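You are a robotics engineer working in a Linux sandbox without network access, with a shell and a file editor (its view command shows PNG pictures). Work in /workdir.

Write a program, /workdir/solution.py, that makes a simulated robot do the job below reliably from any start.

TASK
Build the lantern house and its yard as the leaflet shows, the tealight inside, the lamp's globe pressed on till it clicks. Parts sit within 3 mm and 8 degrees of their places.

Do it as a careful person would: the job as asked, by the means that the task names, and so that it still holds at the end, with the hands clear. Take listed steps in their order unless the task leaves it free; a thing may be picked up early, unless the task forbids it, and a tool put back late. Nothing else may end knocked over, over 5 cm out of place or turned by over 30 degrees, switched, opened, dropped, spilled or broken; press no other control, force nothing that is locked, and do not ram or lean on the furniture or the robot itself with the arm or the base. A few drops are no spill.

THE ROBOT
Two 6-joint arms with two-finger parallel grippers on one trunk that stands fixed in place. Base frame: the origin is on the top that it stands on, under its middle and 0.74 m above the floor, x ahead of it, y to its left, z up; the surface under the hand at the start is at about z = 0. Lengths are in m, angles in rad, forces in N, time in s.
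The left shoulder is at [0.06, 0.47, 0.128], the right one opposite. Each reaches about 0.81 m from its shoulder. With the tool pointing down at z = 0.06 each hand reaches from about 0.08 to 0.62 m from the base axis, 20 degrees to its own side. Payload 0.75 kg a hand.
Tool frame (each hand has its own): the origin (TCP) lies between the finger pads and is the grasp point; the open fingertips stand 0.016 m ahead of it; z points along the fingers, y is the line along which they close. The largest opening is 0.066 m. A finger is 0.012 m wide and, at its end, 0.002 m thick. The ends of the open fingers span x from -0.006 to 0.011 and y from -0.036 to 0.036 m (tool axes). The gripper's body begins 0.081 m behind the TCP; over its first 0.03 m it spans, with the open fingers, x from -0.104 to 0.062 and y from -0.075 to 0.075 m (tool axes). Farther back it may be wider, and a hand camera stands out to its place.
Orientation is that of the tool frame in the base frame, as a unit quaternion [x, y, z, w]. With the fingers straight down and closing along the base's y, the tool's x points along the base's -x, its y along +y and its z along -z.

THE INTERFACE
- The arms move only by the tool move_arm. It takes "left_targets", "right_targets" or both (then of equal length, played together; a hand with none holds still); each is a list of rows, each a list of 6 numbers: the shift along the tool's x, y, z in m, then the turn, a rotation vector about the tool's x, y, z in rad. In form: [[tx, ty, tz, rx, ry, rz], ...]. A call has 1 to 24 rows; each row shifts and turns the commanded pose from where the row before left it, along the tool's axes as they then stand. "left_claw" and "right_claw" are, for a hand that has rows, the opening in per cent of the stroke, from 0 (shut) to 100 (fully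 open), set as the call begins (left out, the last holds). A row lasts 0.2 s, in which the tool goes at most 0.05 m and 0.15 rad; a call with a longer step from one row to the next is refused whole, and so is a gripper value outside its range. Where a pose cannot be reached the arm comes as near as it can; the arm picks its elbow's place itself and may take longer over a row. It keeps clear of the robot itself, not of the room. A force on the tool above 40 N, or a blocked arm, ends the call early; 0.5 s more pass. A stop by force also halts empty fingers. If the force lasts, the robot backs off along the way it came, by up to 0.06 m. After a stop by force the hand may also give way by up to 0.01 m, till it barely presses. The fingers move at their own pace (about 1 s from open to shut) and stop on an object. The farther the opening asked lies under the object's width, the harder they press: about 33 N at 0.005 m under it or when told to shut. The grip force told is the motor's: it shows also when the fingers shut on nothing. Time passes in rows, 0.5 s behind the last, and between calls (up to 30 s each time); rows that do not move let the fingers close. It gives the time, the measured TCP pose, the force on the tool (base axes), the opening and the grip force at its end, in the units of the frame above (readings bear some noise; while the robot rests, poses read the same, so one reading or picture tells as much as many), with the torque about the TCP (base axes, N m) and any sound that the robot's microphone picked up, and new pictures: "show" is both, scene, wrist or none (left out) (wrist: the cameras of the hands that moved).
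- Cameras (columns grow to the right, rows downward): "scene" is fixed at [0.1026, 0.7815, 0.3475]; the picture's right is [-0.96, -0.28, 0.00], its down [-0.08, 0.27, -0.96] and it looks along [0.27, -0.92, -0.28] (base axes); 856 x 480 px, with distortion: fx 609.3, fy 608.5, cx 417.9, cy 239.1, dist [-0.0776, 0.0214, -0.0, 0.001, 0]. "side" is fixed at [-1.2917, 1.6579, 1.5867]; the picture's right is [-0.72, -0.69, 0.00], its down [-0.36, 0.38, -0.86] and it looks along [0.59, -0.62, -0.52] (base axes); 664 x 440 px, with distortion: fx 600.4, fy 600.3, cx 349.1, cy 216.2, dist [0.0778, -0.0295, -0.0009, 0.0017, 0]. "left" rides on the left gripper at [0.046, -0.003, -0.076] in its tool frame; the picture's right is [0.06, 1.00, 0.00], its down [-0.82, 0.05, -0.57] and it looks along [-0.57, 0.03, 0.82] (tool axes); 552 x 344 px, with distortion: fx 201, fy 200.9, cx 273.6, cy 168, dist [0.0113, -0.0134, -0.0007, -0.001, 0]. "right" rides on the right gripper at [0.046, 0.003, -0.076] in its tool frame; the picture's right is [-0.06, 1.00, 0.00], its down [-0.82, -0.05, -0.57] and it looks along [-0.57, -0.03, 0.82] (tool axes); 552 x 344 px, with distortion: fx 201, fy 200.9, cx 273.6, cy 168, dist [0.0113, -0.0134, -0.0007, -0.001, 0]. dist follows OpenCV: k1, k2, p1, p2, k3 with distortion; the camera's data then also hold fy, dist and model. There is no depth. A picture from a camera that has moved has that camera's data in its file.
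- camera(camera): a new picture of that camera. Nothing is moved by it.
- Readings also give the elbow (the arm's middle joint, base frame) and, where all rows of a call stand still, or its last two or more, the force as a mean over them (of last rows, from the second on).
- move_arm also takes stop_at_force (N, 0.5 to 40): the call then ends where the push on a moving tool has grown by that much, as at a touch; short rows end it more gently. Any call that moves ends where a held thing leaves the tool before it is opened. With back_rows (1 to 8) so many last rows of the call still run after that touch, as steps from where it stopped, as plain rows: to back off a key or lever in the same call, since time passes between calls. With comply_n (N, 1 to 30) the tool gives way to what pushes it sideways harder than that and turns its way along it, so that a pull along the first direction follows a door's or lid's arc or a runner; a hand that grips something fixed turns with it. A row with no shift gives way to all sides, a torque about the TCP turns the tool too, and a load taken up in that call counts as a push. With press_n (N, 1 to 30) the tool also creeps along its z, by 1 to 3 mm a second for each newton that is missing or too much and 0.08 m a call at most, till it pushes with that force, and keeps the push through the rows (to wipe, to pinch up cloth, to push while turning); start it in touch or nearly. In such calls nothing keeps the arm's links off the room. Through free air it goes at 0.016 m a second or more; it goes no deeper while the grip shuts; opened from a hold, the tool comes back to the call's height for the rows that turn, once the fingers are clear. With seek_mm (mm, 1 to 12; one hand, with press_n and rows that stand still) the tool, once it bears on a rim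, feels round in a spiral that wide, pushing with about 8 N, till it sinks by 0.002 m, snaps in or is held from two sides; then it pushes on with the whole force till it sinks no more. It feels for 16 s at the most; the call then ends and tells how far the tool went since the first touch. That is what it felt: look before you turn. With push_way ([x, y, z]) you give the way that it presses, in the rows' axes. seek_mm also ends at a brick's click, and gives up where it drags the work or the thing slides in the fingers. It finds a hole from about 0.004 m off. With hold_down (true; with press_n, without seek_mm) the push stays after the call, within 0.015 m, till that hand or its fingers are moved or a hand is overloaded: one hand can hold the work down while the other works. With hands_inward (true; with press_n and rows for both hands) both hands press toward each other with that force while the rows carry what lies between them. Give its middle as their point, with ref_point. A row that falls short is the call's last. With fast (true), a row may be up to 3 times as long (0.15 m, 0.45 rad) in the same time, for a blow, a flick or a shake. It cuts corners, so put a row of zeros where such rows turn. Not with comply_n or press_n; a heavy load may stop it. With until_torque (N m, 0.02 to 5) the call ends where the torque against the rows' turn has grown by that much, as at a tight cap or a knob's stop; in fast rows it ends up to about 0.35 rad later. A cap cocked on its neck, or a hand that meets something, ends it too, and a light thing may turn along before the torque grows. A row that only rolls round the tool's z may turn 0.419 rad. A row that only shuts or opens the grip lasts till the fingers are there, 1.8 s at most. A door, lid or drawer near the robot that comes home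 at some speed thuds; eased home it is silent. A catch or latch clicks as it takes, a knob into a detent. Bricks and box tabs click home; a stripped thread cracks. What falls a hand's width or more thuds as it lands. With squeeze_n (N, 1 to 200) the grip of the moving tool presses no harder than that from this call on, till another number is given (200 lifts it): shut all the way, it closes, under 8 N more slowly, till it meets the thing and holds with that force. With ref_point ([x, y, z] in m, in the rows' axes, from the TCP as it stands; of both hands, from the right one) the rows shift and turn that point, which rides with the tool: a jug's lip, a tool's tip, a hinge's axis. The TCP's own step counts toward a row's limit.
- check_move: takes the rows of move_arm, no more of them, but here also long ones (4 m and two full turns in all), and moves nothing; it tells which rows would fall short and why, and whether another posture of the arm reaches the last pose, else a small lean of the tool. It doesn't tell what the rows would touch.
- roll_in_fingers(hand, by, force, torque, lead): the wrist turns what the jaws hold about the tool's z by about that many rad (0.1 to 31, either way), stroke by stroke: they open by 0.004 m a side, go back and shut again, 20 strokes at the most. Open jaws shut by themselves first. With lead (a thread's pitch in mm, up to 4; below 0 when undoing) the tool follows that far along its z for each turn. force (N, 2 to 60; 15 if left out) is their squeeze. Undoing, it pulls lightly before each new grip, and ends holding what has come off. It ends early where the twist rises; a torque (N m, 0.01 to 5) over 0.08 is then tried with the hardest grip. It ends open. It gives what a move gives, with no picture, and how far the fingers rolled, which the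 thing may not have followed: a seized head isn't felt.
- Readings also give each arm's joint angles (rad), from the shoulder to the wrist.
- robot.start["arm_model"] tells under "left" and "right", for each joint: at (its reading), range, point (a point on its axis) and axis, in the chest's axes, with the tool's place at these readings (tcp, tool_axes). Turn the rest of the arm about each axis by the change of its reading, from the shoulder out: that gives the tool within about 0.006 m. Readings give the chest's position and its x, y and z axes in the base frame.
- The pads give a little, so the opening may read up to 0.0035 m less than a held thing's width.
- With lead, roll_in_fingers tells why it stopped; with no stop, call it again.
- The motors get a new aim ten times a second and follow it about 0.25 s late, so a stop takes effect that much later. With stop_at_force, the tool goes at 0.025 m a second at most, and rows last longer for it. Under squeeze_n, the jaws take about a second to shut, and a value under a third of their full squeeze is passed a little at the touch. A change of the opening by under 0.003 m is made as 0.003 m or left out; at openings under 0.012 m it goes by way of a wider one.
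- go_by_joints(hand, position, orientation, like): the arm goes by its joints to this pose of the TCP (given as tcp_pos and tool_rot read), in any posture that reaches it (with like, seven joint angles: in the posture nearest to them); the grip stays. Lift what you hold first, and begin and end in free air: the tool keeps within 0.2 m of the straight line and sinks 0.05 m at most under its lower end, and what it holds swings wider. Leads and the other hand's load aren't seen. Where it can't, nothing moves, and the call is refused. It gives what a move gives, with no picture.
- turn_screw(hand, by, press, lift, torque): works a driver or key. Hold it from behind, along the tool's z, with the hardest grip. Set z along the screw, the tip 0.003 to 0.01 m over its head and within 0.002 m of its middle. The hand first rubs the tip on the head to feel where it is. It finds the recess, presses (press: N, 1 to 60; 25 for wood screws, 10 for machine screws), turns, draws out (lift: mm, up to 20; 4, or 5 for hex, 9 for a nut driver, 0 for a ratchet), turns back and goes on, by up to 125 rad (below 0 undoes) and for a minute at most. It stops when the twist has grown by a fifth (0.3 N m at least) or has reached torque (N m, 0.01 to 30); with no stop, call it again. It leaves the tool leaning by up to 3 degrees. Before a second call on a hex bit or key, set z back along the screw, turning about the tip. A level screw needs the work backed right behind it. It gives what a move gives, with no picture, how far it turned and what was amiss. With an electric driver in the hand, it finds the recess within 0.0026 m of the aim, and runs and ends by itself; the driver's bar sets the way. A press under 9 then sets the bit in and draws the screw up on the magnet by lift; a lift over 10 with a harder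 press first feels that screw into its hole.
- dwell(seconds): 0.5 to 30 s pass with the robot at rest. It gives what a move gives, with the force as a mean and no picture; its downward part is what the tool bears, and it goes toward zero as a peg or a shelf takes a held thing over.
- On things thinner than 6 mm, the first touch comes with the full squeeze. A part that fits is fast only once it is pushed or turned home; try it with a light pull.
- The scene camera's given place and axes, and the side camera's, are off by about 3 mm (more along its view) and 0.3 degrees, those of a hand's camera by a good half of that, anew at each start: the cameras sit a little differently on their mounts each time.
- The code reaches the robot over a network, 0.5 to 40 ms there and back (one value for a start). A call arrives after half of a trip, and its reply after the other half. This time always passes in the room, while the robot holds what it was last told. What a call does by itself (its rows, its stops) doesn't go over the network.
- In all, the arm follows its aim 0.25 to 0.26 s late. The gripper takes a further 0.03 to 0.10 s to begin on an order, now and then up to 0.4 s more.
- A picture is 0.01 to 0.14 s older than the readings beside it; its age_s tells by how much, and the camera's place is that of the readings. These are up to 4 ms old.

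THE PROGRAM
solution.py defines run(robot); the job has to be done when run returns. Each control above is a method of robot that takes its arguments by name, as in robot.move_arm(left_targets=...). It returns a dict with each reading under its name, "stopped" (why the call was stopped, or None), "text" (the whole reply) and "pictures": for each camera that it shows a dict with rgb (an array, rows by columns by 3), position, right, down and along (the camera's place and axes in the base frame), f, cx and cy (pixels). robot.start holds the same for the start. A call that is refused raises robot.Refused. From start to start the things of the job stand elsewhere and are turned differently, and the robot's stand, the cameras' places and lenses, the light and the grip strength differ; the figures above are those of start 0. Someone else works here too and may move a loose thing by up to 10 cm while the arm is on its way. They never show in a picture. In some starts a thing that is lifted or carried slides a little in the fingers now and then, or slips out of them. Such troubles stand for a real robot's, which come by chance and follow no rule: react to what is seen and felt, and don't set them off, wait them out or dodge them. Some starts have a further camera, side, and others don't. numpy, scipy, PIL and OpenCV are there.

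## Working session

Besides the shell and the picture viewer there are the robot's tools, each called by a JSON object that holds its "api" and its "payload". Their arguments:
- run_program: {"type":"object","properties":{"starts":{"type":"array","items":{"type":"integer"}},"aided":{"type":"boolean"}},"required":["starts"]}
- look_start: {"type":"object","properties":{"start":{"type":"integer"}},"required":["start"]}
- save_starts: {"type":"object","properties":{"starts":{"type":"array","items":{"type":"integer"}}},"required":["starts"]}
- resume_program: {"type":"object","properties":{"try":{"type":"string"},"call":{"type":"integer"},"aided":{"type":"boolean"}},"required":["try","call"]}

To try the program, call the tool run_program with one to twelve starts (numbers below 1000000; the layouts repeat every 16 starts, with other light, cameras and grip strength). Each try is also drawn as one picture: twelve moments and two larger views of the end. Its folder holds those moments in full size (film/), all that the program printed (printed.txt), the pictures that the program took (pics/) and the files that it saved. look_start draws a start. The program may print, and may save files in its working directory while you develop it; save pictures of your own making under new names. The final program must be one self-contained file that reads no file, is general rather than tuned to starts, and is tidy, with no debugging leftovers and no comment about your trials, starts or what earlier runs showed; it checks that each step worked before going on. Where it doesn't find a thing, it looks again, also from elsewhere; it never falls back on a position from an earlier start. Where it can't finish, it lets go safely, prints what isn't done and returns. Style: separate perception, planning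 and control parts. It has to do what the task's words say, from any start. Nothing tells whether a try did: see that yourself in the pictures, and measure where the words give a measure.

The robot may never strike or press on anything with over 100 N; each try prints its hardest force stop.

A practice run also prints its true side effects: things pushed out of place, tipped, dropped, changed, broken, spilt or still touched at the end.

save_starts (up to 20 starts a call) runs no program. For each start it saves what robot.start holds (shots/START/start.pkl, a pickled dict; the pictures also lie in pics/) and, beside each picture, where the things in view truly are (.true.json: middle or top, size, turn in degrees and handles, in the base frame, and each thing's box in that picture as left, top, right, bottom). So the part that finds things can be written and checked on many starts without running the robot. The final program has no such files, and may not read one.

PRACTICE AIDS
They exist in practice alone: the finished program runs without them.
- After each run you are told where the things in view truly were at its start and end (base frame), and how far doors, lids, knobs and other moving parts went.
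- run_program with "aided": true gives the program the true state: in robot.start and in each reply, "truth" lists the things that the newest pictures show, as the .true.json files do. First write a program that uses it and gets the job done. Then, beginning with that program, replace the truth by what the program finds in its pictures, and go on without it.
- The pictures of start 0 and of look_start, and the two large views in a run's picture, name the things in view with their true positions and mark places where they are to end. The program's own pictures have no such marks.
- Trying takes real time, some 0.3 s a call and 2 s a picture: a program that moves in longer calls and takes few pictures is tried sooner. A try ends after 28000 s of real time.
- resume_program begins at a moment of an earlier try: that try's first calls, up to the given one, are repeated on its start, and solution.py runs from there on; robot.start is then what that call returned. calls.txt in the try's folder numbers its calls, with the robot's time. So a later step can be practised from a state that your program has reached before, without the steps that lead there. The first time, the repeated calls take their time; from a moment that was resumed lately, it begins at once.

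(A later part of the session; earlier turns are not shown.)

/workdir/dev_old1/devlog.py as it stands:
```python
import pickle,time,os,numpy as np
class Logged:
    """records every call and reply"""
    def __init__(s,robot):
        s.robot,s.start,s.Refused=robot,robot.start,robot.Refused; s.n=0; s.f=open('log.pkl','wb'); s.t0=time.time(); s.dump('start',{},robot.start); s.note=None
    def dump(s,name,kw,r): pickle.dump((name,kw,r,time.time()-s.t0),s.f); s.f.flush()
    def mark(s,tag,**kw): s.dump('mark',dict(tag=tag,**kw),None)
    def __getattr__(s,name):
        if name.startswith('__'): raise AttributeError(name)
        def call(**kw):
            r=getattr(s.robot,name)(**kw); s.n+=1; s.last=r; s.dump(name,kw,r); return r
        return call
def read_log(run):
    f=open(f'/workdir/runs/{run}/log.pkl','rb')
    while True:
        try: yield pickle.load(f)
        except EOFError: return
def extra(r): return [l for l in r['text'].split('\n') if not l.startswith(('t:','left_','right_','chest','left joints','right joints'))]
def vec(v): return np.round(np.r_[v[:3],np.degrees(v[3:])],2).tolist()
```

```bash
cd /workdir/dev; cat p1_geometry.py p2_models.py
```

```text
from itertools import islice

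import numpy as np
import cv2
from scipy.spatial import ConvexHull, cKDTree
from scipy.spatial.transform import Rotation
from devlog import note, keep, extra, vec, Logged, checkpoint, restore  #dbg

# =====================================================================================
# Geometry: poses are 4 x 4 matrices, lengths are millimetres
# =====================================================================================

X, Y, Z = np.eye(3)


def unit(v):
    v = np.asarray(v, float)
    return v / np.maximum(np.linalg.norm(v, axis=-1, keepdims=True), 1e-12)


def pose(position=(0, 0, 0), rotation=None):
    out = np.eye(4)
    out[:3, 3] = position
    if rotation is not None:
        out[:3, :3] = rotation
    return out


def shift(x=0.0, y=0.0, z=0.0):
    return pose((x, y, z))


def turn(axis, degrees):
    return pose(rotation=cv2.Rodrigues(unit(axis) * np.radians(degrees))[0])


def inverse(a):
    return pose(-a[:3, :3].T @ a[:3, 3], a[:3, :3].T)


def apply(a, points):
    return np.asarray(points, float) @ a[:3, :3].T + a[:3, 3]


def placed_points(poses, points):
    """The points as each of many poses carries them."""
    poses = poses.astype(np.float32)
    return points.astype(np.float32) @ np.swapaxes(poses[..., :3, :3], -1, -2) + poses[..., None, :3, 3]


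def from_vector(v):
    """Pose from a shift and a rotation vector."""
    return pose(v[:3], cv2.Rodrigues(np.array(v[3:], float))[0])


def to_vector(a):
    return np.r_[a[:3, 3], Rotation.from_matrix(a[:3, :3]).as_rotvec()]


def angle_between(a, b):
    return float(np.degrees(np.arctan2(np.linalg.norm(np.cross(a, b)), np.dot(a, b))))


def skew(v):
    return np.array([[0, -v[2], v[1]], [v[2], 0, -v[0]], [-v[1], v[0], 0.0]])


def adjoint(a):
    """Carries a small (shift, turn) given in the frame a into the frame that a is given in."""
    r = a[:3, :3]
    return np.block([[r, skew(a[:3, 3]) @ r], [np.zeros((3, 3)), r]])


# =====================================================================================
# Shapes: solids of flat faces, with points along their edges for finding them in pictures
# =====================================================================================

COLOURS = {
    "unknown": (130, 120, 110), "table": (167, 143, 102), "mat": (88, 100, 98), "edge": (46, 34, 25),
    "snow": (204, 206, 204), "post": (160, 160, 157), "groove": (68, 68, 66), "path": (137, 131, 121),
    "wood": (156, 139, 110), "shade": (90, 82, 65), "rim": (80, 73, 57), "hole": (45, 39, 30),
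    "brass": (160, 130, 58), "red": (98, 33, 33), "frame": (145, 143, 138), "door": (28, 50, 30),
    "fir": (30, 56, 39), "fence": (112, 101, 81), "burnt": (47, 37, 32), "iron": (36, 37, 38),
    "globe": (196, 180, 120), "socket": (72, 56, 20), "brick": (100, 52, 39), "peg": (125, 100, 65),
    "flame": (168, 128, 60), "wax": (135, 133, 124), "cup": (204, 206, 204), "hand": (31, 31, 30), "arm": (31, 31, 30),
}
MATERIAL = {name: i for i, name in enumerate(COLOURS)}
PALETTE = np.array(list(COLOURS.values()), float)


class Solid:
    """Convex four-sided faces, and edges given by their ends and the normals of the faces beside them."""

    def __init__(self, quads, normals, materials, edges):
        self.quads = np.array(quads, float)
        self.normals = np.array(normals, float)
        self.materials = np.array([MATERIAL[m] for m in materials])
        self.edges = np.array(edges, float).reshape(-1, 4, 3)

    def moved(self, by):
        self.quads = apply(by, self.quads)
        self.normals = self.normals @ by[:3, :3].T
        self.edges = np.concatenate([apply(by, self.edges[:, :2]), self.edges[:, 2:] @ by[:3, :3].T], axis=1)
        return self


def trapezoids(loops):
    """Cuts the area inside closed outlines into trapezoids."""
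    sides = [(a, b) if a[1] < b[1] else (b, a) for loop in loops for a, b in zip(loop, np.roll(loop, -1, 0))]
    levels = np.unique(np.round(np.concatenate(loops)[:, 1], 6))
    out = []
    for low, high in zip(levels, levels[1:]):
        cuts = sorted((np.interp([low, high], (a[1], b[1]), (a[0], b[0])) for a, b in sides
                       if a[1] < (low + high) / 2 < b[1]), key=sum)
        out += [[(p[0], low), (q[0], low), (q[1], high), (p[1], high)] for p, q in zip(cuts[::2], cuts[1::2])]
    return np.array(out)


def prism(outline, low, high, face, side=None, holes=()):
    """An outline in the xy plane drawn out along z."""
    loops = [np.array(loop, float) for loop in (outline, *holes)]
    quads, normals, materials, edges = [], [], [], []
    for z, normal in ((low, -Z), (high, Z)):
        for piece in trapezoids(loops):
            quads.append(np.c_[piece, [z] * 4])
            normals.append(normal)
            materials.append(face)
    for k, loop in enumerate(loops):
        following = np.roll(loop, -1, 0)
        way = np.sign(np.sum(loop[:, 0] * following[:, 1] - loop[:, 1] * following[:, 0])) * (-1 if k else 1)
        outward = unit(np.cross(np.c_[following - loop, np.zeros(len(loop))], Z)) * way
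        for a, b, n, before in zip(loop, following, outward, np.roll(outward, 1, 0)):
            corners = [(*a, low), (*b, low), (*b, high), (*a, high)]
            quads.append(corners)
            normals.append(n)
            materials.append(side or face)
            edges += [(corners[0], corners[1], n, -Z), (corners[3], corners[2], n, Z),
                      (corners[0], corners[3], n, before)]
    return Solid(quads, normals, materials, edges)


def patch(outline, z, material):
    """A flat mark that faces up."""
    loop = np.array(outline, float)
    pieces = trapezoids([loop])
    edges = [((*a, z), (*b, z), Z, Z) for a, b in zip(loop, np.roll(loop, -1, 0))]
    quads = [np.c_[piece, [z + 0.02] * 4] for piece in pieces]
    return Solid(quads, [Z] * len(quads), [material] * len(quads), edges)


def lathe(profile, materials, facets=24):
    """A profile of (radius, z), listed upward along the outside, turned about z."""
    profile = np.array(profile, float)
    materials = [materials] * len(profile) if isinstance(materials, str) else materials
    around = np.arange(facets + 1) * 2 * np.pi / facets
    grow = 2 / (1 + np.cos(np.pi / facets))
    rings = np.array([np.c_[grow * r * np.cos(around), grow * r * np.sin(around), [z] * len(around)]
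                      for r, z in profile])
    slope = unit(np.diff(profile, axis=0))
    middle = around[:-1] + np.pi / facets
    outward = np.array([np.c_[dz * np.cos(middle), dz * np.sin(middle), [-dr] * facets] for dr, dz in slope])
    quads, normals, names, edges = [], [], [], []
    for i in range(len(slope)):
        for j in range(facets):
            quads.append((rings[i, j], rings[i, j + 1], rings[i + 1, j + 1], rings[i + 1, j]))
            normals.append(outward[i, j])
            names.append(materials[i])
            if abs(slope[i, 1]) > 0.05:
                edges.append((rings[i, j], rings[i + 1, j], outward[i, j], outward[i, j - 1]))
            if profile[i, 0] > 0:
                edges.append((rings[i, j], rings[i, j + 1], outward[i, j], outward[max(i - 1, 0), j]))
    return Solid(quads, normals, names, edges)


def loft(low, high, material):
    """A convex solid between two outlines in space with as many corners, four at the ends."""
    low, high = np.array(low, float), np.array(high, float)
    quads = np.array([low, high, *[(low[i - 1], low[i], high[i], high[i - 1]) for i in range(4)]])
    normals = unit(np.cross(quads[:, 2] - quads[:, 0], quads[:, 3] - quads[:, 1]))
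    normals *= np.sign(np.einsum("ij,ij->i", normals, quads.mean(1) - quads.mean((0, 1))))[:, None]
    edges = []
    for i in range(4):
        side = normals[2 + i]
        edges += [(low[i - 1], low[i], side, normals[0]), (high[i - 1], high[i], side, normals[1]),
                  (low[i], high[i], side, normals[2 + (i + 1) % 4])]
    return Solid(quads, normals, [material] * 6, edges)


def rectangle(x, y, length, width):
    return [(x + a * length / 2, y + b * width / 2) for a, b in ((-1, -1), (1, -1), (1, 1), (-1, 1))]


def arc(x, y, radius, start=0.0, end=360.0, steps=16):
    a = np.radians(np.linspace(start, end, steps + 1))[:steps + (abs(end - start) < 360)]
    return list(zip(x + radius * np.cos(a), y + radius * np.sin(a)))


def block(x, y, length, width, low, high, face, side=None):
    return prism(rectangle(x, y, length, width), low, high, face, side)


def mirrored(half):
    return [*half, *[(-x, z) for x, z in reversed(half) if x > 0]]


UPRIGHT = turn(X, 90)


def board(outline, thickness, face, side=None, holes=()):
    """An upright flat part: its outline lies in the xz plane."""
    return prism(outline, -thickness / 2, thickness / 2, face, side, holes).moved(UPRIGHT)


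class Shape:
    """Solids that move as one."""

    def __init__(self, solids, spacing=1.5):
        self.solids = solids
        self.boxes = np.array([(s.quads.min((0, 1)) - 0.1, s.quads.max((0, 1)) + 0.1) for s in solids])
        self.edges = np.concatenate([s.edges for s in solids])
        lengths = np.linalg.norm(self.edges[:, 1] - self.edges[:, 0], axis=1)
        counts = np.where(lengths > 1e-6, np.maximum(1, np.round(lengths / spacing)), 0).astype(int)
        self.edge_of = np.repeat(np.arange(len(counts)), counts)
        self.share = np.concatenate([(np.arange(n) + 0.5) / n for n in counts if n])
        start, end, self.normal_a, self.normal_b = self.edges[self.edge_of].transpose(1, 0, 2)
        self.points = start + self.share[:, None] * (end - start)
        self.tangents = unit(end - start)
        self.steps = (lengths / np.maximum(counts, 1))[self.edge_of]
        self.rank = np.arange(len(self.points)) * 0.618034 % 1

    def cast(self, origin, rays):
        """How far each ray runs till it meets the shape, and the material and normal there."""
        depth = np.full(len(rays), np.inf)
        material = np.zeros(len(rays), int)
        normal = np.zeros((len(rays), 3))
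        with np.errstate(divide="ignore", invalid="ignore"):
            slowness = 1 / rays
            whole = np.array([self.boxes[:, 0].min(0), self.boxes[:, 1].max(0)])
            near = np.flatnonzero(self._crosses(whole - origin, slowness))
            for solid, box in zip(self.solids, self.boxes) if len(near) else ():
                chosen = near[self._crosses(box - origin, slowness[near])]
                if not len(chosen):
                    continue
                corners = solid.quads - origin
                height = np.einsum("ij,ij->i", corners[:, 0], solid.normals)
                facing = np.flatnonzero(height < 0)
                if not len(facing):
                    continue
                walls = np.cross(corners[facing], corners[facing][:, (1, 2, 3, 0)]).transpose(1, 2, 0)
                sides = rays[chosen] @ walls
                inside = (sides.min(0) >= -1e-7) | (sides.max(0) <= 1e-7)
                reach = height[facing] / (rays[chosen] @ solid.normals[facing].T)
                reach = np.where(inside & (reach > 0), reach, np.inf)
                first = reach.argmin(1)
                reach = reach[np.arange(len(chosen)), first]
                nearer = reach < depth[chosen]
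                hit, face = chosen[nearer], facing[first[nearer]]
                depth[hit], material[hit], normal[hit] = reach[nearer], solid.materials[face], solid.normals[face]
        return depth, material, normal

    @staticmethod
    def _crosses(box, slowness):
        a, b = box[0] * slowness, box[1] * slowness
        return np.maximum(a, b).min(1) > np.maximum(np.minimum(a, b).max(1), 0)
from p1_geometry import *
#--
# =====================================================================================
# The kit. Its frame lies on the table under the base plate's middle, x away from the path.
# =====================================================================================

MAT_TOP, HOLDER_TOP, PLATE_TOP = 9.0, 21.0, 25.0
MAT_EXTENT = ((-223.0, 107.0), (-400.0, 400.0))
SLOT_DEPTH, WALL_HEIGHT, HOUSE_X = 11.0, 64.0, 32.0
FIR_SLOTS = ((45, 95), (45, -95), (-40, -95))
FENCE_SLOTS = ((-24, 116, 0), (-70, 34, 90), (-70, 92, 90))
LAMP_HOLE = (-58, -32)
GLOBE_RADIUS, GLOBE_FLAT = 10.5, 8.4
ALONG_Y = turn(Z, 90)


def wall_solids(width, windows):
    solids = [board(rectangle(0, WALL_HEIGHT / 2, width, WALL_HEIGHT), 5, "red")]
    for face in (UPRIGHT, turn(Z, 180) @ UPRIGHT):
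        solids += [patch(rectangle(x, 37.8, 20.3, 24.7), 2.5, "frame").moved(face) for x in windows]
        for radius, lift, colour in () if windows else ((13.1, 2.5, "frame"), (10.6, 2.53, "door")):
            solids.append(patch([(-radius, 1), (radius, 1), *arc(0, 32.7, radius, 0, 180, 8)], lift, colour).moved(face))
    return solids


def fence_solids():
    top = [(k * 10.5 + dx, z) for k in (2, 1, 0, -1, -2) for dx, z in ((3, 33), (3, 36.7), (0, 42), (-3, 36.7), (-3, 33))]
    gaps = [rectangle(k * 10.5, 23, 4.5, 10) for k in (-1.5, -0.5, 0.5, 1.5)]
    foot = [(-24, 11), (-15, 11), (-15, 2.3), (-13.7, 0), (13.7, 0), (15, 2.3), (15, 11), (24, 11)]
    return [board(foot + top[1:-1], 4, "fence", "burnt", gaps)]


def tabbed_fir_solids():
    half = [(8, 11), (8, 17), (26, 17), (14, 41), (21, 41), (9, 63), (15, 63), (4.2, 85), (2.3, 82.6), (2.3, 47)]
    return [board(mirrored(half), 4, "fir"), board(mirrored([(6.7, 0), (8, 2.3), (8, 11)]), 4, "fence")]


def pointed_fir_solids():
    half = [(2.3, 36), (2.3, 2.4), (3.8, 0), (8, 0), (8, 6), (26, 6), (14, 30), (21, 30), (9, 52), (15, 52), (1.5, 80)]
    return [board(mirrored(half), 4, "fir")]


def lamp_solids():
    return [lathe([(0, 0), (1.7, 0), (3, 2), (3, 11), (7.5, 11), (7.5, 19.5), (4.1, 28), (4.1, 72.5), (7.5, 72.5),
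                   (7.5, 74.7), (2.7, 74.7), (2.7, 81), (1.2, 83), (0, 83)], "iron", 16)]


def globe_solids():
    slope = np.linspace(-np.arcsin(GLOBE_FLAT / GLOBE_RADIUS), np.pi / 2, 11)
    profile = [(0, -1), (2.9, -1), (2.9, -GLOBE_FLAT), *zip(GLOBE_RADIUS * np.cos(slope), GLOBE_RADIUS * np.sin(slope))]
    return [lathe(profile, ["socket"] * 2 + ["globe"] * 12)]


def tealight_solids():
    profile = [(0, 0), (18.5, 0), (18.5, 17.3), (2.2, 17.3), (4.2, 22), (3.2, 28.5), (0.3, 35)]
    return [lathe(profile, ["cup", "wax", "cup"] + ["flame"] * 3, 32)]


def chimney_solids():
    profile = [(0, 6), (3.3, 6), (3.3, 0), (8, 0), (8, 21.6), (9.3, 21.6), (9.3, 26.5), (3.2, 26.5), (3.2, 21), (0, 21)]
    return [lathe(profile, ["hole", "hole", "brick", "brick", "snow", "snow", "snow", "hole", "hole"])]


def roof_solids():
    section = mirrored([(0, 38), (44.5, 4.5), (47.1, 7.8), (6.5, 39.4), (6.5, 53.2)])
    return [board(section, 108, "snow").moved(ALONG_Y),
            board([(-41, 7), (41, 7), (0, 38)], 98.6, "red").moved(ALONG_Y),
            block(0, 0, 73, 46.5, 0, 7, "fence"), block(0, 0, 63.5, 57, 0, 7, "fence"),
            lathe([(2.9, 53.2), (2.9, 64), (1, 66), (0, 66)], "peg", 12).moved(shift(34))]


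def plate_solids():
    corners = [(74.5, 119.5), (-74.5, 119.5), (-74.5, -119.5), (74.5, -119.5)]
    outline = [p for k, (x, y) in enumerate(corners) for p in arc(x, y, 10.5, 90 * k, 90 * k + 90, 4)]
    solids = [prism(outline, MAT_TOP - PLATE_TOP, 0, "snow", "rim"), patch(arc(*LAMP_HOLE, 3.25), 0, "hole"),
              patch(rectangle(-45, 0, 74.2, 24.2), 0, "path"),
              lathe([(22.1, 0), (22.1, 4.8), (19, 4.8), (19, 0)], "brass").moved(shift(HOUSE_X))]
    solids += [patch(rectangle(x, y, 4.6, 16.6), 0, "hole") for x, y in FIR_SLOTS]
    solids += [patch(rectangle(0, 0, 30.6, 4.6), 0, "hole").moved(shift(x, y) @ turn(Z, a)) for x, y, a in FENCE_SLOTS]
    for a, b in ((1, 1), (1, -1), (-1, 1), (-1, -1)):
        post = shift(HOUSE_X + 32 * a, 40 * b)
        solids.append(block(0, 0, 15, 15, 0, WALL_HEIGHT, "snow", "post").moved(post))
        solids += [patch(rectangle(0, 31, 5.7, 62), 7.5, "groove").moved(post @ turn(Z, facing) @ UPRIGHT)
                   for facing in (90 - 90 * b, -90 * a)]
    return [solid.moved(shift(z=PLATE_TOP)) for solid in solids]


def holder_solids():
    sizes = [(-158 + 68 * i, 320, 18, length) for i, length in enumerate((92, 92, 75, 75))] + [(-168, -260, 24, 24)]
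    for i in range(3):
        sizes += [(-158 + 68 * i, 210, 18, 50), (-88 + 68 * i, -215, 18, 40), (-88 + 68 * i, -320, 18, 66)]
    cleats = [(a * 90.5, 0, 9.1, 49) for a in (-1, 1)] + [(0, a * 135.5, 49, 9.1) for a in (-1, 1)]
    return ([block(*size, MAT_TOP, HOLDER_TOP, "wood", "shade") for size in sizes]
            + [block(*size, MAT_TOP, 15.5, "wood", "shade") for size in cleats])


FIXTURES = {
    "table": Shape([patch(rectangle(-170, 0, 700, 1200), 0, "table")], 1e3),
    "mat": Shape([block(-58, 0, 329.5, 799.3, 0, MAT_TOP, "mat", "edge")], 3),
    "holders": Shape(holder_solids()),
    "plate": Shape(plate_solids()),
}

# =====================================================================================
# The gripper, in its tool frame
# =====================================================================================


def finger_section(z, side=1):
    """The corners of a shut finger's cross-section at this z."""
    share = (FINGERTIP - z) / 62.4
    low, high, inner, outer = -1.5 - 22.3 * share, 8.6 + 12.9 * share, 6.17 * share, 1.84 + 25.2 * share
    return [(low, side * inner, z), (high, side * inner, z), (high, side * outer, z), (low, side * outer, z)]


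FINGERTIP, FULL_OPENING = 16.0, 66.0
FINGERS = {side: Shape([loft(finger_section(-43, side), finger_section(FINGERTIP, side), "hand")], 1.0)
           for side in (1, -1)}
KNUCKLES = {side: Shape([block(0, side * 16.5, 52, 23, -61, -43, "arm"),
                         block(0, side * 16.5, 40, 24, -73, -61, "arm")], 1e3) for side in (1, -1)}
HAND_BLOCKS = ((0, 0, 56, 148, -97, -73), (-81, 0, 56, 48, -136, -83), (-38, 0, 30, 30, -132, -97),
               (46, 0, 32, 30, -106, -77), (0, 0, 50, 62, -225, -97))
HAND_BODY = Shape([block(*size, "arm") for size in HAND_BLOCKS], 1e3)
LINK = Shape([block(0, 0, 75, 90, -35, 335, "arm")], 1e3)
ARM_BASE = Shape([prism(arc(0, 0, 107, 22.5, 382.5, 8), -128, -108, "arm"),
                  lathe([(0, -108), (66, -108), (66, 30), (0, 30)], "arm", 12)], 1e3)
TRUNK = Shape([lathe([(0, 0), (48, 0), (48, 70), (25, 110), (25, 400), (0, 400)], "arm", 8)], 1e3)
```

```bash
cd /workdir/dev; cat p3_vision.py p4_kinematics.py
```

```text
from p2_models import *
#--
# =====================================================================================
# Perception: matching the shapes' edges to a picture
# =====================================================================================

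GAMMA = 2.2
EDGE_NOISE = 0.7
PALE = [MATERIAL[name] for name in ("wax", "cup", "snow", "post")]
FICKLE = [MATERIAL[name] for name in ("unknown", "globe")]


class Picture:
    """A camera's picture and lens. The camera's frame is x right, y down, z along its view."""

    def __init__(self, data):
        self.rgb = np.asarray(data["rgb"], np.float32)
        self.light = 255 * (self.rgb / 255) ** GAMMA
        self.height, self.width = self.rgb.shape[:2]
        self.f = float(data["f"])
        self.lens = np.array([[self.f, 0, data["cx"]], [0, data.get("fy", self.f), data["cy"]], [0, 0, 1]])
        self.distortion = np.array(data.get("dist", np.zeros(5)), float)
        axes = np.array([data["right"], data["down"], data["along"]], float).T
        self.told = pose(np.array(data["position"]) * 1000, Rotation.from_matrix(axes).as_matrix())
        corners = self.flat([(0, 0), (self.width, 0), (0, self.height), (self.width, self.height)])
        self.extent = np.abs(corners).max(0) * 1.05

    def pixels(self, flat):
        """Pixel places of points given on the plane z = 1."""
        k1, k2, p1, p2, k3 = self.distortion
        x, y = flat[..., 0], flat[..., 1]
        r = x * x + y * y
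        scale = 1 + r * (k1 + r * (k2 + r * k3))
        u = x * scale + 2 * p1 * x * y + p2 * (r + 2 * x * x)
        v = y * scale + p1 * (r + 2 * y * y) + 2 * p2 * x * y
        return np.stack([u * self.lens[0, 0] + self.lens[0, 2], v * self.lens[1, 1] + self.lens[1, 2]], -1)

    def flat(self, pixels):
        points = np.array(pixels, float).reshape(-1, 1, 2)
        stop = (cv2.TERM_CRITERIA_COUNT, 15, 0)
        return cv2.undistortPointsIter(points, self.lens, self.distortion, None, None, stop).reshape(-1, 2)

    def holds(self, points, margin=4):
        """Which points, given in the camera's frame, lie within the picture."""
        flat = points[:, :2] / np.maximum(points[:, 2:], 1e-6)
        ahead = (points[:, 2] > 20) & (np.abs(flat) < self.extent).all(1)
        u, v = self.pixels(np.where(ahead[:, None], flat, 0)).T
        return ahead & (u > margin) & (u < self.width - 1 - margin) & (v > margin) & (v < self.height - 1 - margin)

    def sample(self, image, flat):
        at = self.pixels(flat).astype(np.float32).reshape(len(flat), -1, 2)
        values = cv2.remap(image, at, None, cv2.INTER_LINEAR, borderMode=cv2.BORDER_REPLICATE)
        return values.reshape(*flat.shape[:-1], -1)


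def cast(scene, flat):
    """What the rays through these points meet. A scene maps names to a shape and its pose in the camera's frame."""
    rays = np.c_[flat, np.ones(len(flat))]
    depth = np.full(len(rays), np.inf)
    material = np.zeros(len(rays), int)
    owner = np.full(len(rays), -1)
    normal = np.zeros((len(rays), 3))
    for i, (shape, place) in enumerate(scene.values()):
        d, m, n = shape.cast(inverse(place)[:3, 3], rays @ place[:3, :3])
        nearer = d < depth
        depth[nearer], material[nearer], owner[nearer] = d[nearer], m[nearer], i
        normal[nearer] = n[nearer] @ place[:3, :3].T
    return depth, material, owner, normal


def edge_points(picture, scene, names, gap=3.5, blind=()):
    """Points on the named shapes' visible edges, about `gap` pixels apart, where the material changes."""
    order = list(scene)
    parts = []
    for name in names:
        shape, place = scene[name]
        sight = inverse(place)[:3, 3] - shape.points
        a = np.einsum("ij,ij->i", sight, shape.normal_a) > 0
        b = np.einsum("ij,ij->i", sight, shape.normal_b) > 0
        bend = np.einsum("ij,ij->i", shape.normal_a, shape.normal_b)
        index = np.flatnonzero((a != b) | (a & b & ((bend < 0.85) | (bend > 0.9999))))
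        points = apply(place, shape.points[index])
        inside = picture.holds(points)
        index, points = index[inside], points[inside]
        flat = points[:, :2] / points[:, 2:]
        tangent = shape.tangents[index] @ place[:3, :3].T
        run = (tangent[:, :2] - flat * tangent[:, 2:]) / points[:, 2:]
        length = np.linalg.norm(run, axis=1) * shape.steps[index] * picture.f
        keep = shape.rank[index] < length / gap
        across = unit(run[keep])[:, ::-1] * (1, -1)
        parts.append((np.full(keep.sum(), order.index(name)), shape.points[index[keep]], points[keep, 2], flat[keep], across))
    owner, local, depth, flat, across = (np.concatenate(column) for column in zip(*parts))
    seen = cast(scene, flat)[0] > depth - 1.0
    owner, local, depth, flat, across = (a[seen] for a in (owner, local, depth, flat, across))
    offsets = np.array([-3.0, -0.8, 0.8, 3.0])[:, None, None] / picture.f
    far, material, beside = (a.reshape(4, -1) for a in cast(scene, (flat + offsets * across).reshape(-1, 2))[:3])
    robot = np.isin(material, [MATERIAL[name] for name in blind])
    contrast = PALETTE[material[2]] - PALETTE[material[1]]
    faint = np.isin(material[1:3], PALE).all(0) & np.isin(material[1:3], PALE[:2]).any(0) & (material[1] != material[2])
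    contrast[faint] = 30
    keep = np.linalg.norm(contrast, axis=1) > 45
    keep &= ~(robot & (far < depth + 4)).any(0)
    keep &= (beside[1] == owner) | (beside[2] == owner)
    lone = (material[0] == material[1]) & (material[2] == material[3])
    vague = faint | (robot | np.isin(material, FICKLE))[1:3].any(0)
    found = dict(owner=owner, local=local, contrast=contrast, lone=lone, vague=vague, across=across)
    return {key: value[keep] for key, value in found.items()}


def find_edges(picture, flat, edges, reach, step=0.5):
    """For each edge point, how many pixels off the nearest fitting edge lies, and how clear it is."""
    offsets = np.arange(-reach - 3.5, reach + 3.5 + step / 2, step)
    across = edges["across"][:, None] / picture.f
    line = flat[:, None] + offsets[None, :, None] * across
    along = across[..., ::-1] * (1, -1)
    light = sum(picture.sample(picture.light, line + k * along) for k in (-1, 0, 1)) / 3
    colours = 255 * (light / 255) ** (1 / GAMMA)
    change, offsets = colours[:, 4:] - colours[:, :-4], offsets[2:-2]
    size = np.linalg.norm(edges["contrast"], axis=1)[:, None]
    strength = np.einsum("ijk,ik->ij", change, edges["contrast"]) / size
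    whole = np.linalg.norm(change, axis=2)
    strength = np.where(edges["vague"][:, None], whole, np.where(strength > 0.6 * whole, strength, 0.3 * whole))
    strength /= size
    before, middle, after = strength[:, 3:-5], strength[:, 4:-4], strength[:, 5:-3]
    peaks = (middle >= before) & (middle > after) & (middle > 0.12)
    merit = np.where(peaks, np.minimum(middle, 0.6) * np.exp(-0.7 * (offsets[4:-4] / reach) ** 2), 0)
    rows, best = np.arange(len(flat)), merit.argmax(1) + 4
    # The lens blurs light, not grey levels: the edge lies where the light changes fastest.
    rise = light[:, 4:] - light[:, :-4]
    rise = np.einsum("ijk,ik->ij", rise, rise[rows, best])
    near = best[:, None] + np.arange(-2, 3)
    top = near[rows, rise[rows[:, None], near].argmax(1)]
    a, b, c = (rise[rows, top + k] for k in (-1, 0, 1))
    off = offsets[top] + step * np.clip(0.5 * (a - c) / np.minimum(a - 2 * b + c, -1e-6), -0.5, 0.5)
    return off, np.where(merit.max(1) > 0, np.clip(strength[rows, best] / 0.35, 0, 1), 0)


class Fit:
    """Moves the named shapes as one till their edges lie on those of one or more pictures.

    A view is a picture, a scene and the pose, in that camera's frame, of the frame in which
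    the motion is reckoned. `spread` is the covariance of that motion before looking.
    """

    def __init__(self, views, names, spread, blind=("hand", "arm"), gap=3.5):
        self.views, self.names, self.blind, self.gap = views, names, blind, gap
        self.prior = np.linalg.inv(spread)
        self.spread = spread
        self.motion = np.eye(4)
        self.match, self.count, self.expected = 0.0, 0, 0

    def scene(self, view, motion=None):
        _, scene, frame = view
        change = frame @ (self.motion if motion is None else motion) @ inverse(frame)
        return {name: (shape, change @ place if name in self.names else place)
                for name, (shape, place) in scene.items()}

    def _edges(self, gap):
        """Per view: the picture, the frame, the edge points and where they lie in that frame, unmoved."""
        out = []
        for view in self.views:
            picture, scene, frame = view
            edges = edge_points(picture, self.scene(view), [n for n in self.names if n in scene], gap, self.blind)
            places = np.array([inverse(frame) @ place for _, place in scene.values()])[edges["owner"]]
            if len(places):
                points = np.einsum("nij,nj->ni", places[:, :3, :3], edges["local"]) + places[:, :3, 3]
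                out.append((picture, frame, edges, points))
        return out

    def _scores(self, seen, motions, blur):
        """How well each of many motions fits, at a given sharpness."""
        turns = Rotation.from_rotvec(motions[:, 3:]).as_matrix()
        total, count = np.zeros(len(motions)), 1e-6
        for picture, frame, edges, points in seen:
            rotations = (frame[:3, :3] @ turns).astype(np.float32)
            moved = points.astype(np.float32) @ rotations.transpose(0, 2, 1)
            moved += apply(frame, motions[:, :3])[:, None].astype(np.float32)
            flat = np.clip(moved[..., :2] / np.maximum(moved[..., 2:], 1), -picture.extent, picture.extent)
            at = picture.pixels(flat).astype(np.float32)
            soft = cv2.GaussianBlur(picture.rgb, (0, 0), blur)
            across = (edges["across"] * (1 + blur)).astype(np.float32)
            ahead, behind = (cv2.remap(soft, at + k * across, None, cv2.INTER_NEAREST,
                                       borderMode=cv2.BORDER_REPLICATE) for k in (1, -1))
            change = ahead - behind
            size = np.linalg.norm(edges["contrast"], axis=1)
            strength = np.einsum("hnk,nk->hn", change, (edges["contrast"] / size[:, None]).astype(np.float32))
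            whole = np.sqrt(np.einsum("hnk,hnk->hn", change, change))
            strength = np.where(edges["vague"], 0.5 * whole, 2 * strength - whole)
            total += np.clip(strength / size, -0.1, 0.5).sum(1)
            count += len(points)
        return total / count

    def search(self, tries=1200, blurs=(4.0, 2.5, 1.5, 1.0)):
        """Coarse to fine, tries many motions out of the prior and keeps the best."""
        seen = self._edges(2 * self.gap)
        if not seen:
            return self
        rng = np.random.default_rng(0)
        root = np.linalg.cholesky(self.spread)
        sway = sum(self._slopes(p, f, e, x)[1].T @ self._slopes(p, f, e, x)[1] for p, f, e, x in seen)
        sway /= sum(len(x) for *_, x in seen)
        motions = np.r_[[to_vector(self.motion)], rng.normal(size=(tries, 6)) @ root.T]
        for blur in blurs:
            jitter = np.linalg.cholesky(np.linalg.inv(2 * self.prior + 4 * sway / blur ** 2))
            for _ in range(2):
                cost = 0.002 * np.einsum("hi,ij,hj->h", motions, self.prior, motions)
                best = motions[np.argsort(cost - self._scores(seen, motions, blur))[:12]]
                motions = np.r_[best, np.repeat(best, 25, 0) + rng.normal(size=(300, 6)) @ jitter.T]
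        self.motion = from_vector(motions[0])
        return self

    def _slopes(self, picture, frame, edges, points):
        """Where the points show, and how many pixels they go across their edges for a small motion."""
        place = frame @ self.motion
        seen = apply(place, points)
        flat = seen[:, :2] / seen[:, 2:]
        across = edges["across"]
        pull = np.c_[across, -np.einsum("ij,ij->i", across, flat)] * picture.f / seen[:, 2:] @ place[:3, :3]
        return flat, np.c_[pull, np.cross(points, pull)]

    def support(self):
        """How much speaks for the motion found: edges met, less edges missed and how unlikely it is."""
        motion = to_vector(self.motion)
        return self.count - 0.3 * (self.expected - self.count) - 2 * motion @ self.prior @ motion

    def refine(self, reaches=(5.0, 3.0, 2.0)):
        """Robust least squares on the nearest edges."""
        for reach in reaches:
            slopes, offs, weights = [np.zeros((0, 6))], [[]], [[]]
            for picture, frame, edges, points in self._edges(self.gap):
                flat, slope = self._slopes(picture, frame, edges, points)
                off, clear = find_edges(picture, flat, edges, reach)
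                slopes.append(slope)
                offs.append(off)
                weights.append(clear * np.where(edges["lone"], 1, 0.5) * np.where(edges["vague"], 0.4, 1))
            slope, off, weight = map(np.concatenate, (slopes, offs, weights))
            so_far, step = to_vector(self.motion), np.zeros(6)
            for width in np.geomspace(reach, 0.25 * reach, 6):
                trust = weight / (1 + ((off - slope @ step) / width) ** 2) ** 2
                information = slope.T @ (slope * trust[:, None]) / EDGE_NOISE ** 2
                pull = slope.T @ (trust * off) / EDGE_NOISE ** 2
                step = np.linalg.solve(information + self.prior, pull - self.prior @ so_far)
            self.motion = self.motion @ from_vector(step)
        self.spread = np.linalg.inv(information + self.prior)
        self.count = int(np.sum((weight > 0) & (np.abs(off - slope @ step) < 0.9)))
        self.expected, self.match = len(off), self.count / max(len(off), 1)
        return self
from p3_vision import *
#--
# =====================================================================================
# Kinematics and their calibration
# =====================================================================================

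READ_JOINTS = [0, 1, 3, 4, 5, 6]
JOINT_AXES = np.array([Z, Y, Y, Z, Y, Z])


def about(axis, angle):
    """Rotation matrices about y (1) or z (2), for an array of angles."""
    i, j = (axis + 1) % 3, (axis + 2) % 3
    out = np.zeros((*np.shape(angle), 3, 3))
    out[..., axis, axis] = 1
    out[..., i, i] = out[..., j, j] = np.cos(angle)
    out[..., j, i], out[..., i, j] = np.sin(angle), -np.sin(angle)
    return out


class Chain:
    """An arm with a waist, a shoulder, an elbow and a spherical wrist, which points up at zero angles."""

    def __init__(self, start, side):
        model = start["arm_model"][side]
        chest = pose(np.array(start["chest position"]) * 1000, np.array(start["chest axes"]).T)
        carry, points, axes = chest, [], []
        for i in READ_JOINTS:
            point, axis = np.array(model["point"][i]) * 1000, np.array(model["axis"][i])
            points.append(apply(carry, point))
            axes.append(carry[:3, :3] @ axis)
            carry = carry @ pose(point) @ turn(axis, -np.degrees(model["at"][i])) @ pose(-point)
        self.signs = np.sign(np.einsum("ij,ij->i", axes, JOINT_AXES))
        self.limits = np.sort(np.array(model["range"])[READ_JOINTS] * self.signs[:, None])
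        self.shoulder = points[1]
        self.upper = (points[2] - points[1]) * (1, 0, 1)
        self.forearm = points[4][2] - points[2][2]
        self.hand = apply(carry, np.array(model["tcp"]) * 1000)[2] - points[4][2]
        self.straight = np.arctan2(self.upper[0], self.upper[2])

    def links(self, q):
        """The tool's pose, and a point on each joint's axis and that axis, for an array of postures."""
        q = np.asarray(q, float)
        rotation, point, points, axes = np.eye(3), self.shoulder + np.zeros((*q.shape[:-1], 3)), [], []
        for i, link in enumerate((0 * Z, self.upper, self.forearm * Z, 0 * Z, 0 * Z, self.hand * Z)):
            rotation = rotation @ about(int(JOINT_AXES[i].argmax()), q[..., i])
            points.append(point)
            axes.append(rotation @ JOINT_AXES[i])
            point = point + rotation @ link
        tool = np.zeros((*q.shape[:-1], 4, 4))
        tool[..., :3, :3], tool[..., :3, 3], tool[..., 3, 3] = rotation, point, 1
        return tool, np.stack(points, -2), np.stack(axes, -2)

    def forward(self, q):
        return self.links(q)[0]

    def solve(self, tool):
        """The posture, with the wrist bent forward, for an array of poses; not a number out of reach."""
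        wrist = tool[..., :3, 3] - self.hand * tool[..., :3, 2] - self.shoulder
        out, up, upper = np.hypot(wrist[..., 0], wrist[..., 1]), wrist[..., 2], np.linalg.norm(self.upper)
        with np.errstate(invalid="ignore"):
            bend = np.arccos((out ** 2 + up ** 2 - upper ** 2 - self.forearm ** 2) / (2 * upper * self.forearm))
        waist = np.arctan2(wrist[..., 1], wrist[..., 0])
        shoulder = np.arctan2(out, up) - self.straight - np.arctan2(self.forearm * np.sin(bend),
                                                                    upper + self.forearm * np.cos(bend))
        elbow = bend + self.straight
        rest = np.swapaxes(about(2, waist) @ about(1, shoulder + elbow), -1, -2) @ tool[..., :3, :3]
        return np.stack([waist, shoulder, elbow, np.arctan2(rest[..., 1, 2], rest[..., 0, 2]),
                         np.arccos(np.clip(rest[..., 2, 2], -1, 1)),
                         np.arctan2(rest[..., 2, 1], -rest[..., 2, 0])], -1)

    def loads(self, q):
        """Roughly the torque, in N m, that the arm's weight puts on each joint."""
        tool, points, axes = self.links(q)
        hand = tool[..., :3, 3] + tool[..., :3, :3] @ np.array([-10, 0, -100])
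        masses = ((1, 0.8, 0.3 * points[..., 1, :] + 0.7 * points[..., 2, :]),
                  (2, 0.7, 0.45 * points[..., 2, :] + 0.55 * points[..., 4, :]),
                  (4, 0.35, 0.7 * points[..., 4, :] + 0.3 * tool[..., :3, 3]), (5, 0.7, hand))
        torque = sum((np.arange(6) <= last) * np.sum(np.cross(centre[..., None, :] - points, -kg * Z) * axes, -1)
                     for last, kg, centre in masses)
        return 0.00981 * torque


def spread_of(mm, degrees):
    return np.diag(np.r_[np.broadcast_to(mm, 3), np.radians(np.broadcast_to(degrees, 3))] ** 2.0)


class Calibration:
    """Where an arm truly is in the kit's frame, learnt from where its camera finds itself.

    The unknowns are the pose of the arm's base, each joint's offset and give under load, and
    the camera's pose on the hand.
    """

    NOISE = spread_of(0.3, 0.07)

    def __init__(self, chain, base, mount):
        self.chain, self.first_base, self.first_mount = chain, base, mount
        self.prior = np.diag(np.r_[10, 10, 4, np.radians([0.3, 0.3, 1, 0.6, 0.6, 0.6, 2.2, 2.2, 2.2]),
                                   np.radians([0.01, 0.06, 0.12, 0.35, 0.35, 0.1]),
                                   0.3, 0.3, 0.4, np.radians([0.2] * 3)] ** -2.0)
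        self.spread = np.linalg.inv(self.prior)
        self.postures, self.cameras, self.weights = [], [], []
        self._take(np.zeros(24))

    def _take(self, unknowns):
        self.unknowns = unknowns
        pivot = pose(self.chain.shoulder)
        self.base = self.first_base @ pivot @ from_vector(unknowns[:6]) @ inverse(pivot)
        self.mount = self.first_mount @ from_vector(unknowns[18:])

    def _error(self, q):
        return self.unknowns[6:12] + self.unknowns[12:18] * self.chain.loads(q)

    def links(self, q):
        """The true tool pose and joint places at these readings."""
        tool, points, axes = self.chain.links(q + self._error(q))
        return self.base @ tool, apply(self.base, points), axes @ self.base[:3, :3].T

    def tool(self, q):
        return self.links(q)[0]

    def solve(self, tool):
        """The readings at which the tool truly has these poses."""
        q = self.chain.solve(inverse(self.base) @ tool)
        return q - self._error(q - self.unknowns[6:12])

    def slopes(self, q):
        """The camera's poses, and how each moves in its own frame with the unknowns."""
        tool, points, axes = self.links(q)
        camera = tool @ self.mount
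        base_axes = np.broadcast_to(self.base[:3, :3].T, (len(q), 3, 3))
        axes, points = np.concatenate([base_axes, axes], 1), np.concatenate([points[:, :3] * 0 + points[:, :1], points], 1)
        turns = np.concatenate([np.cross(axes, camera[:, None, :3, 3] - points) @ camera[:, :3, :3],
                                axes @ camera[:, :3, :3]], 2)
        shifts = np.concatenate([base_axes @ camera[:, :3, :3], 0 * base_axes], 2)
        columns = [shifts, turns, turns[:, 3:] * self.chain.loads(q)[..., None], np.tile(np.eye(6), (len(q), 1, 1))]
        return camera, np.concatenate(columns, 1).transpose(0, 2, 1)

    def expect(self, q):
        """The camera's pose at these readings, and its covariance in its own frame."""
        (camera,), (slope,) = self.slopes(q[None])
        return camera, slope @ self.spread @ slope.T + self.NOISE

    def learn(self, q, camera, spread):
        self.postures.append(q)
        self.cameras.append(camera)
        self.weights.append(np.linalg.inv(spread + self.NOISE))
        for _ in range(3):
            expected, slopes = self.slopes(np.array(self.postures))
            apart = np.linalg.inv(expected) @ np.array(self.cameras)
            off = np.c_[apart[:, :3, 3], Rotation.from_matrix(apart[:, :3, :3]).as_rotvec()]
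            misfit = np.einsum("ni,nij,nj->n", off, self.weights, off) if _ else np.zeros(len(off))
            weighted = (self.weights / (1 + misfit / 12)[:, None, None]) @ slopes
            self.spread = np.linalg.inv(self.prior + np.einsum("nij,nik->jk", slopes, weighted))
            self._take(self.unknowns + self.spread @ (np.einsum("nij,ni->j", weighted, off) - self.prior @ self.unknowns))
```

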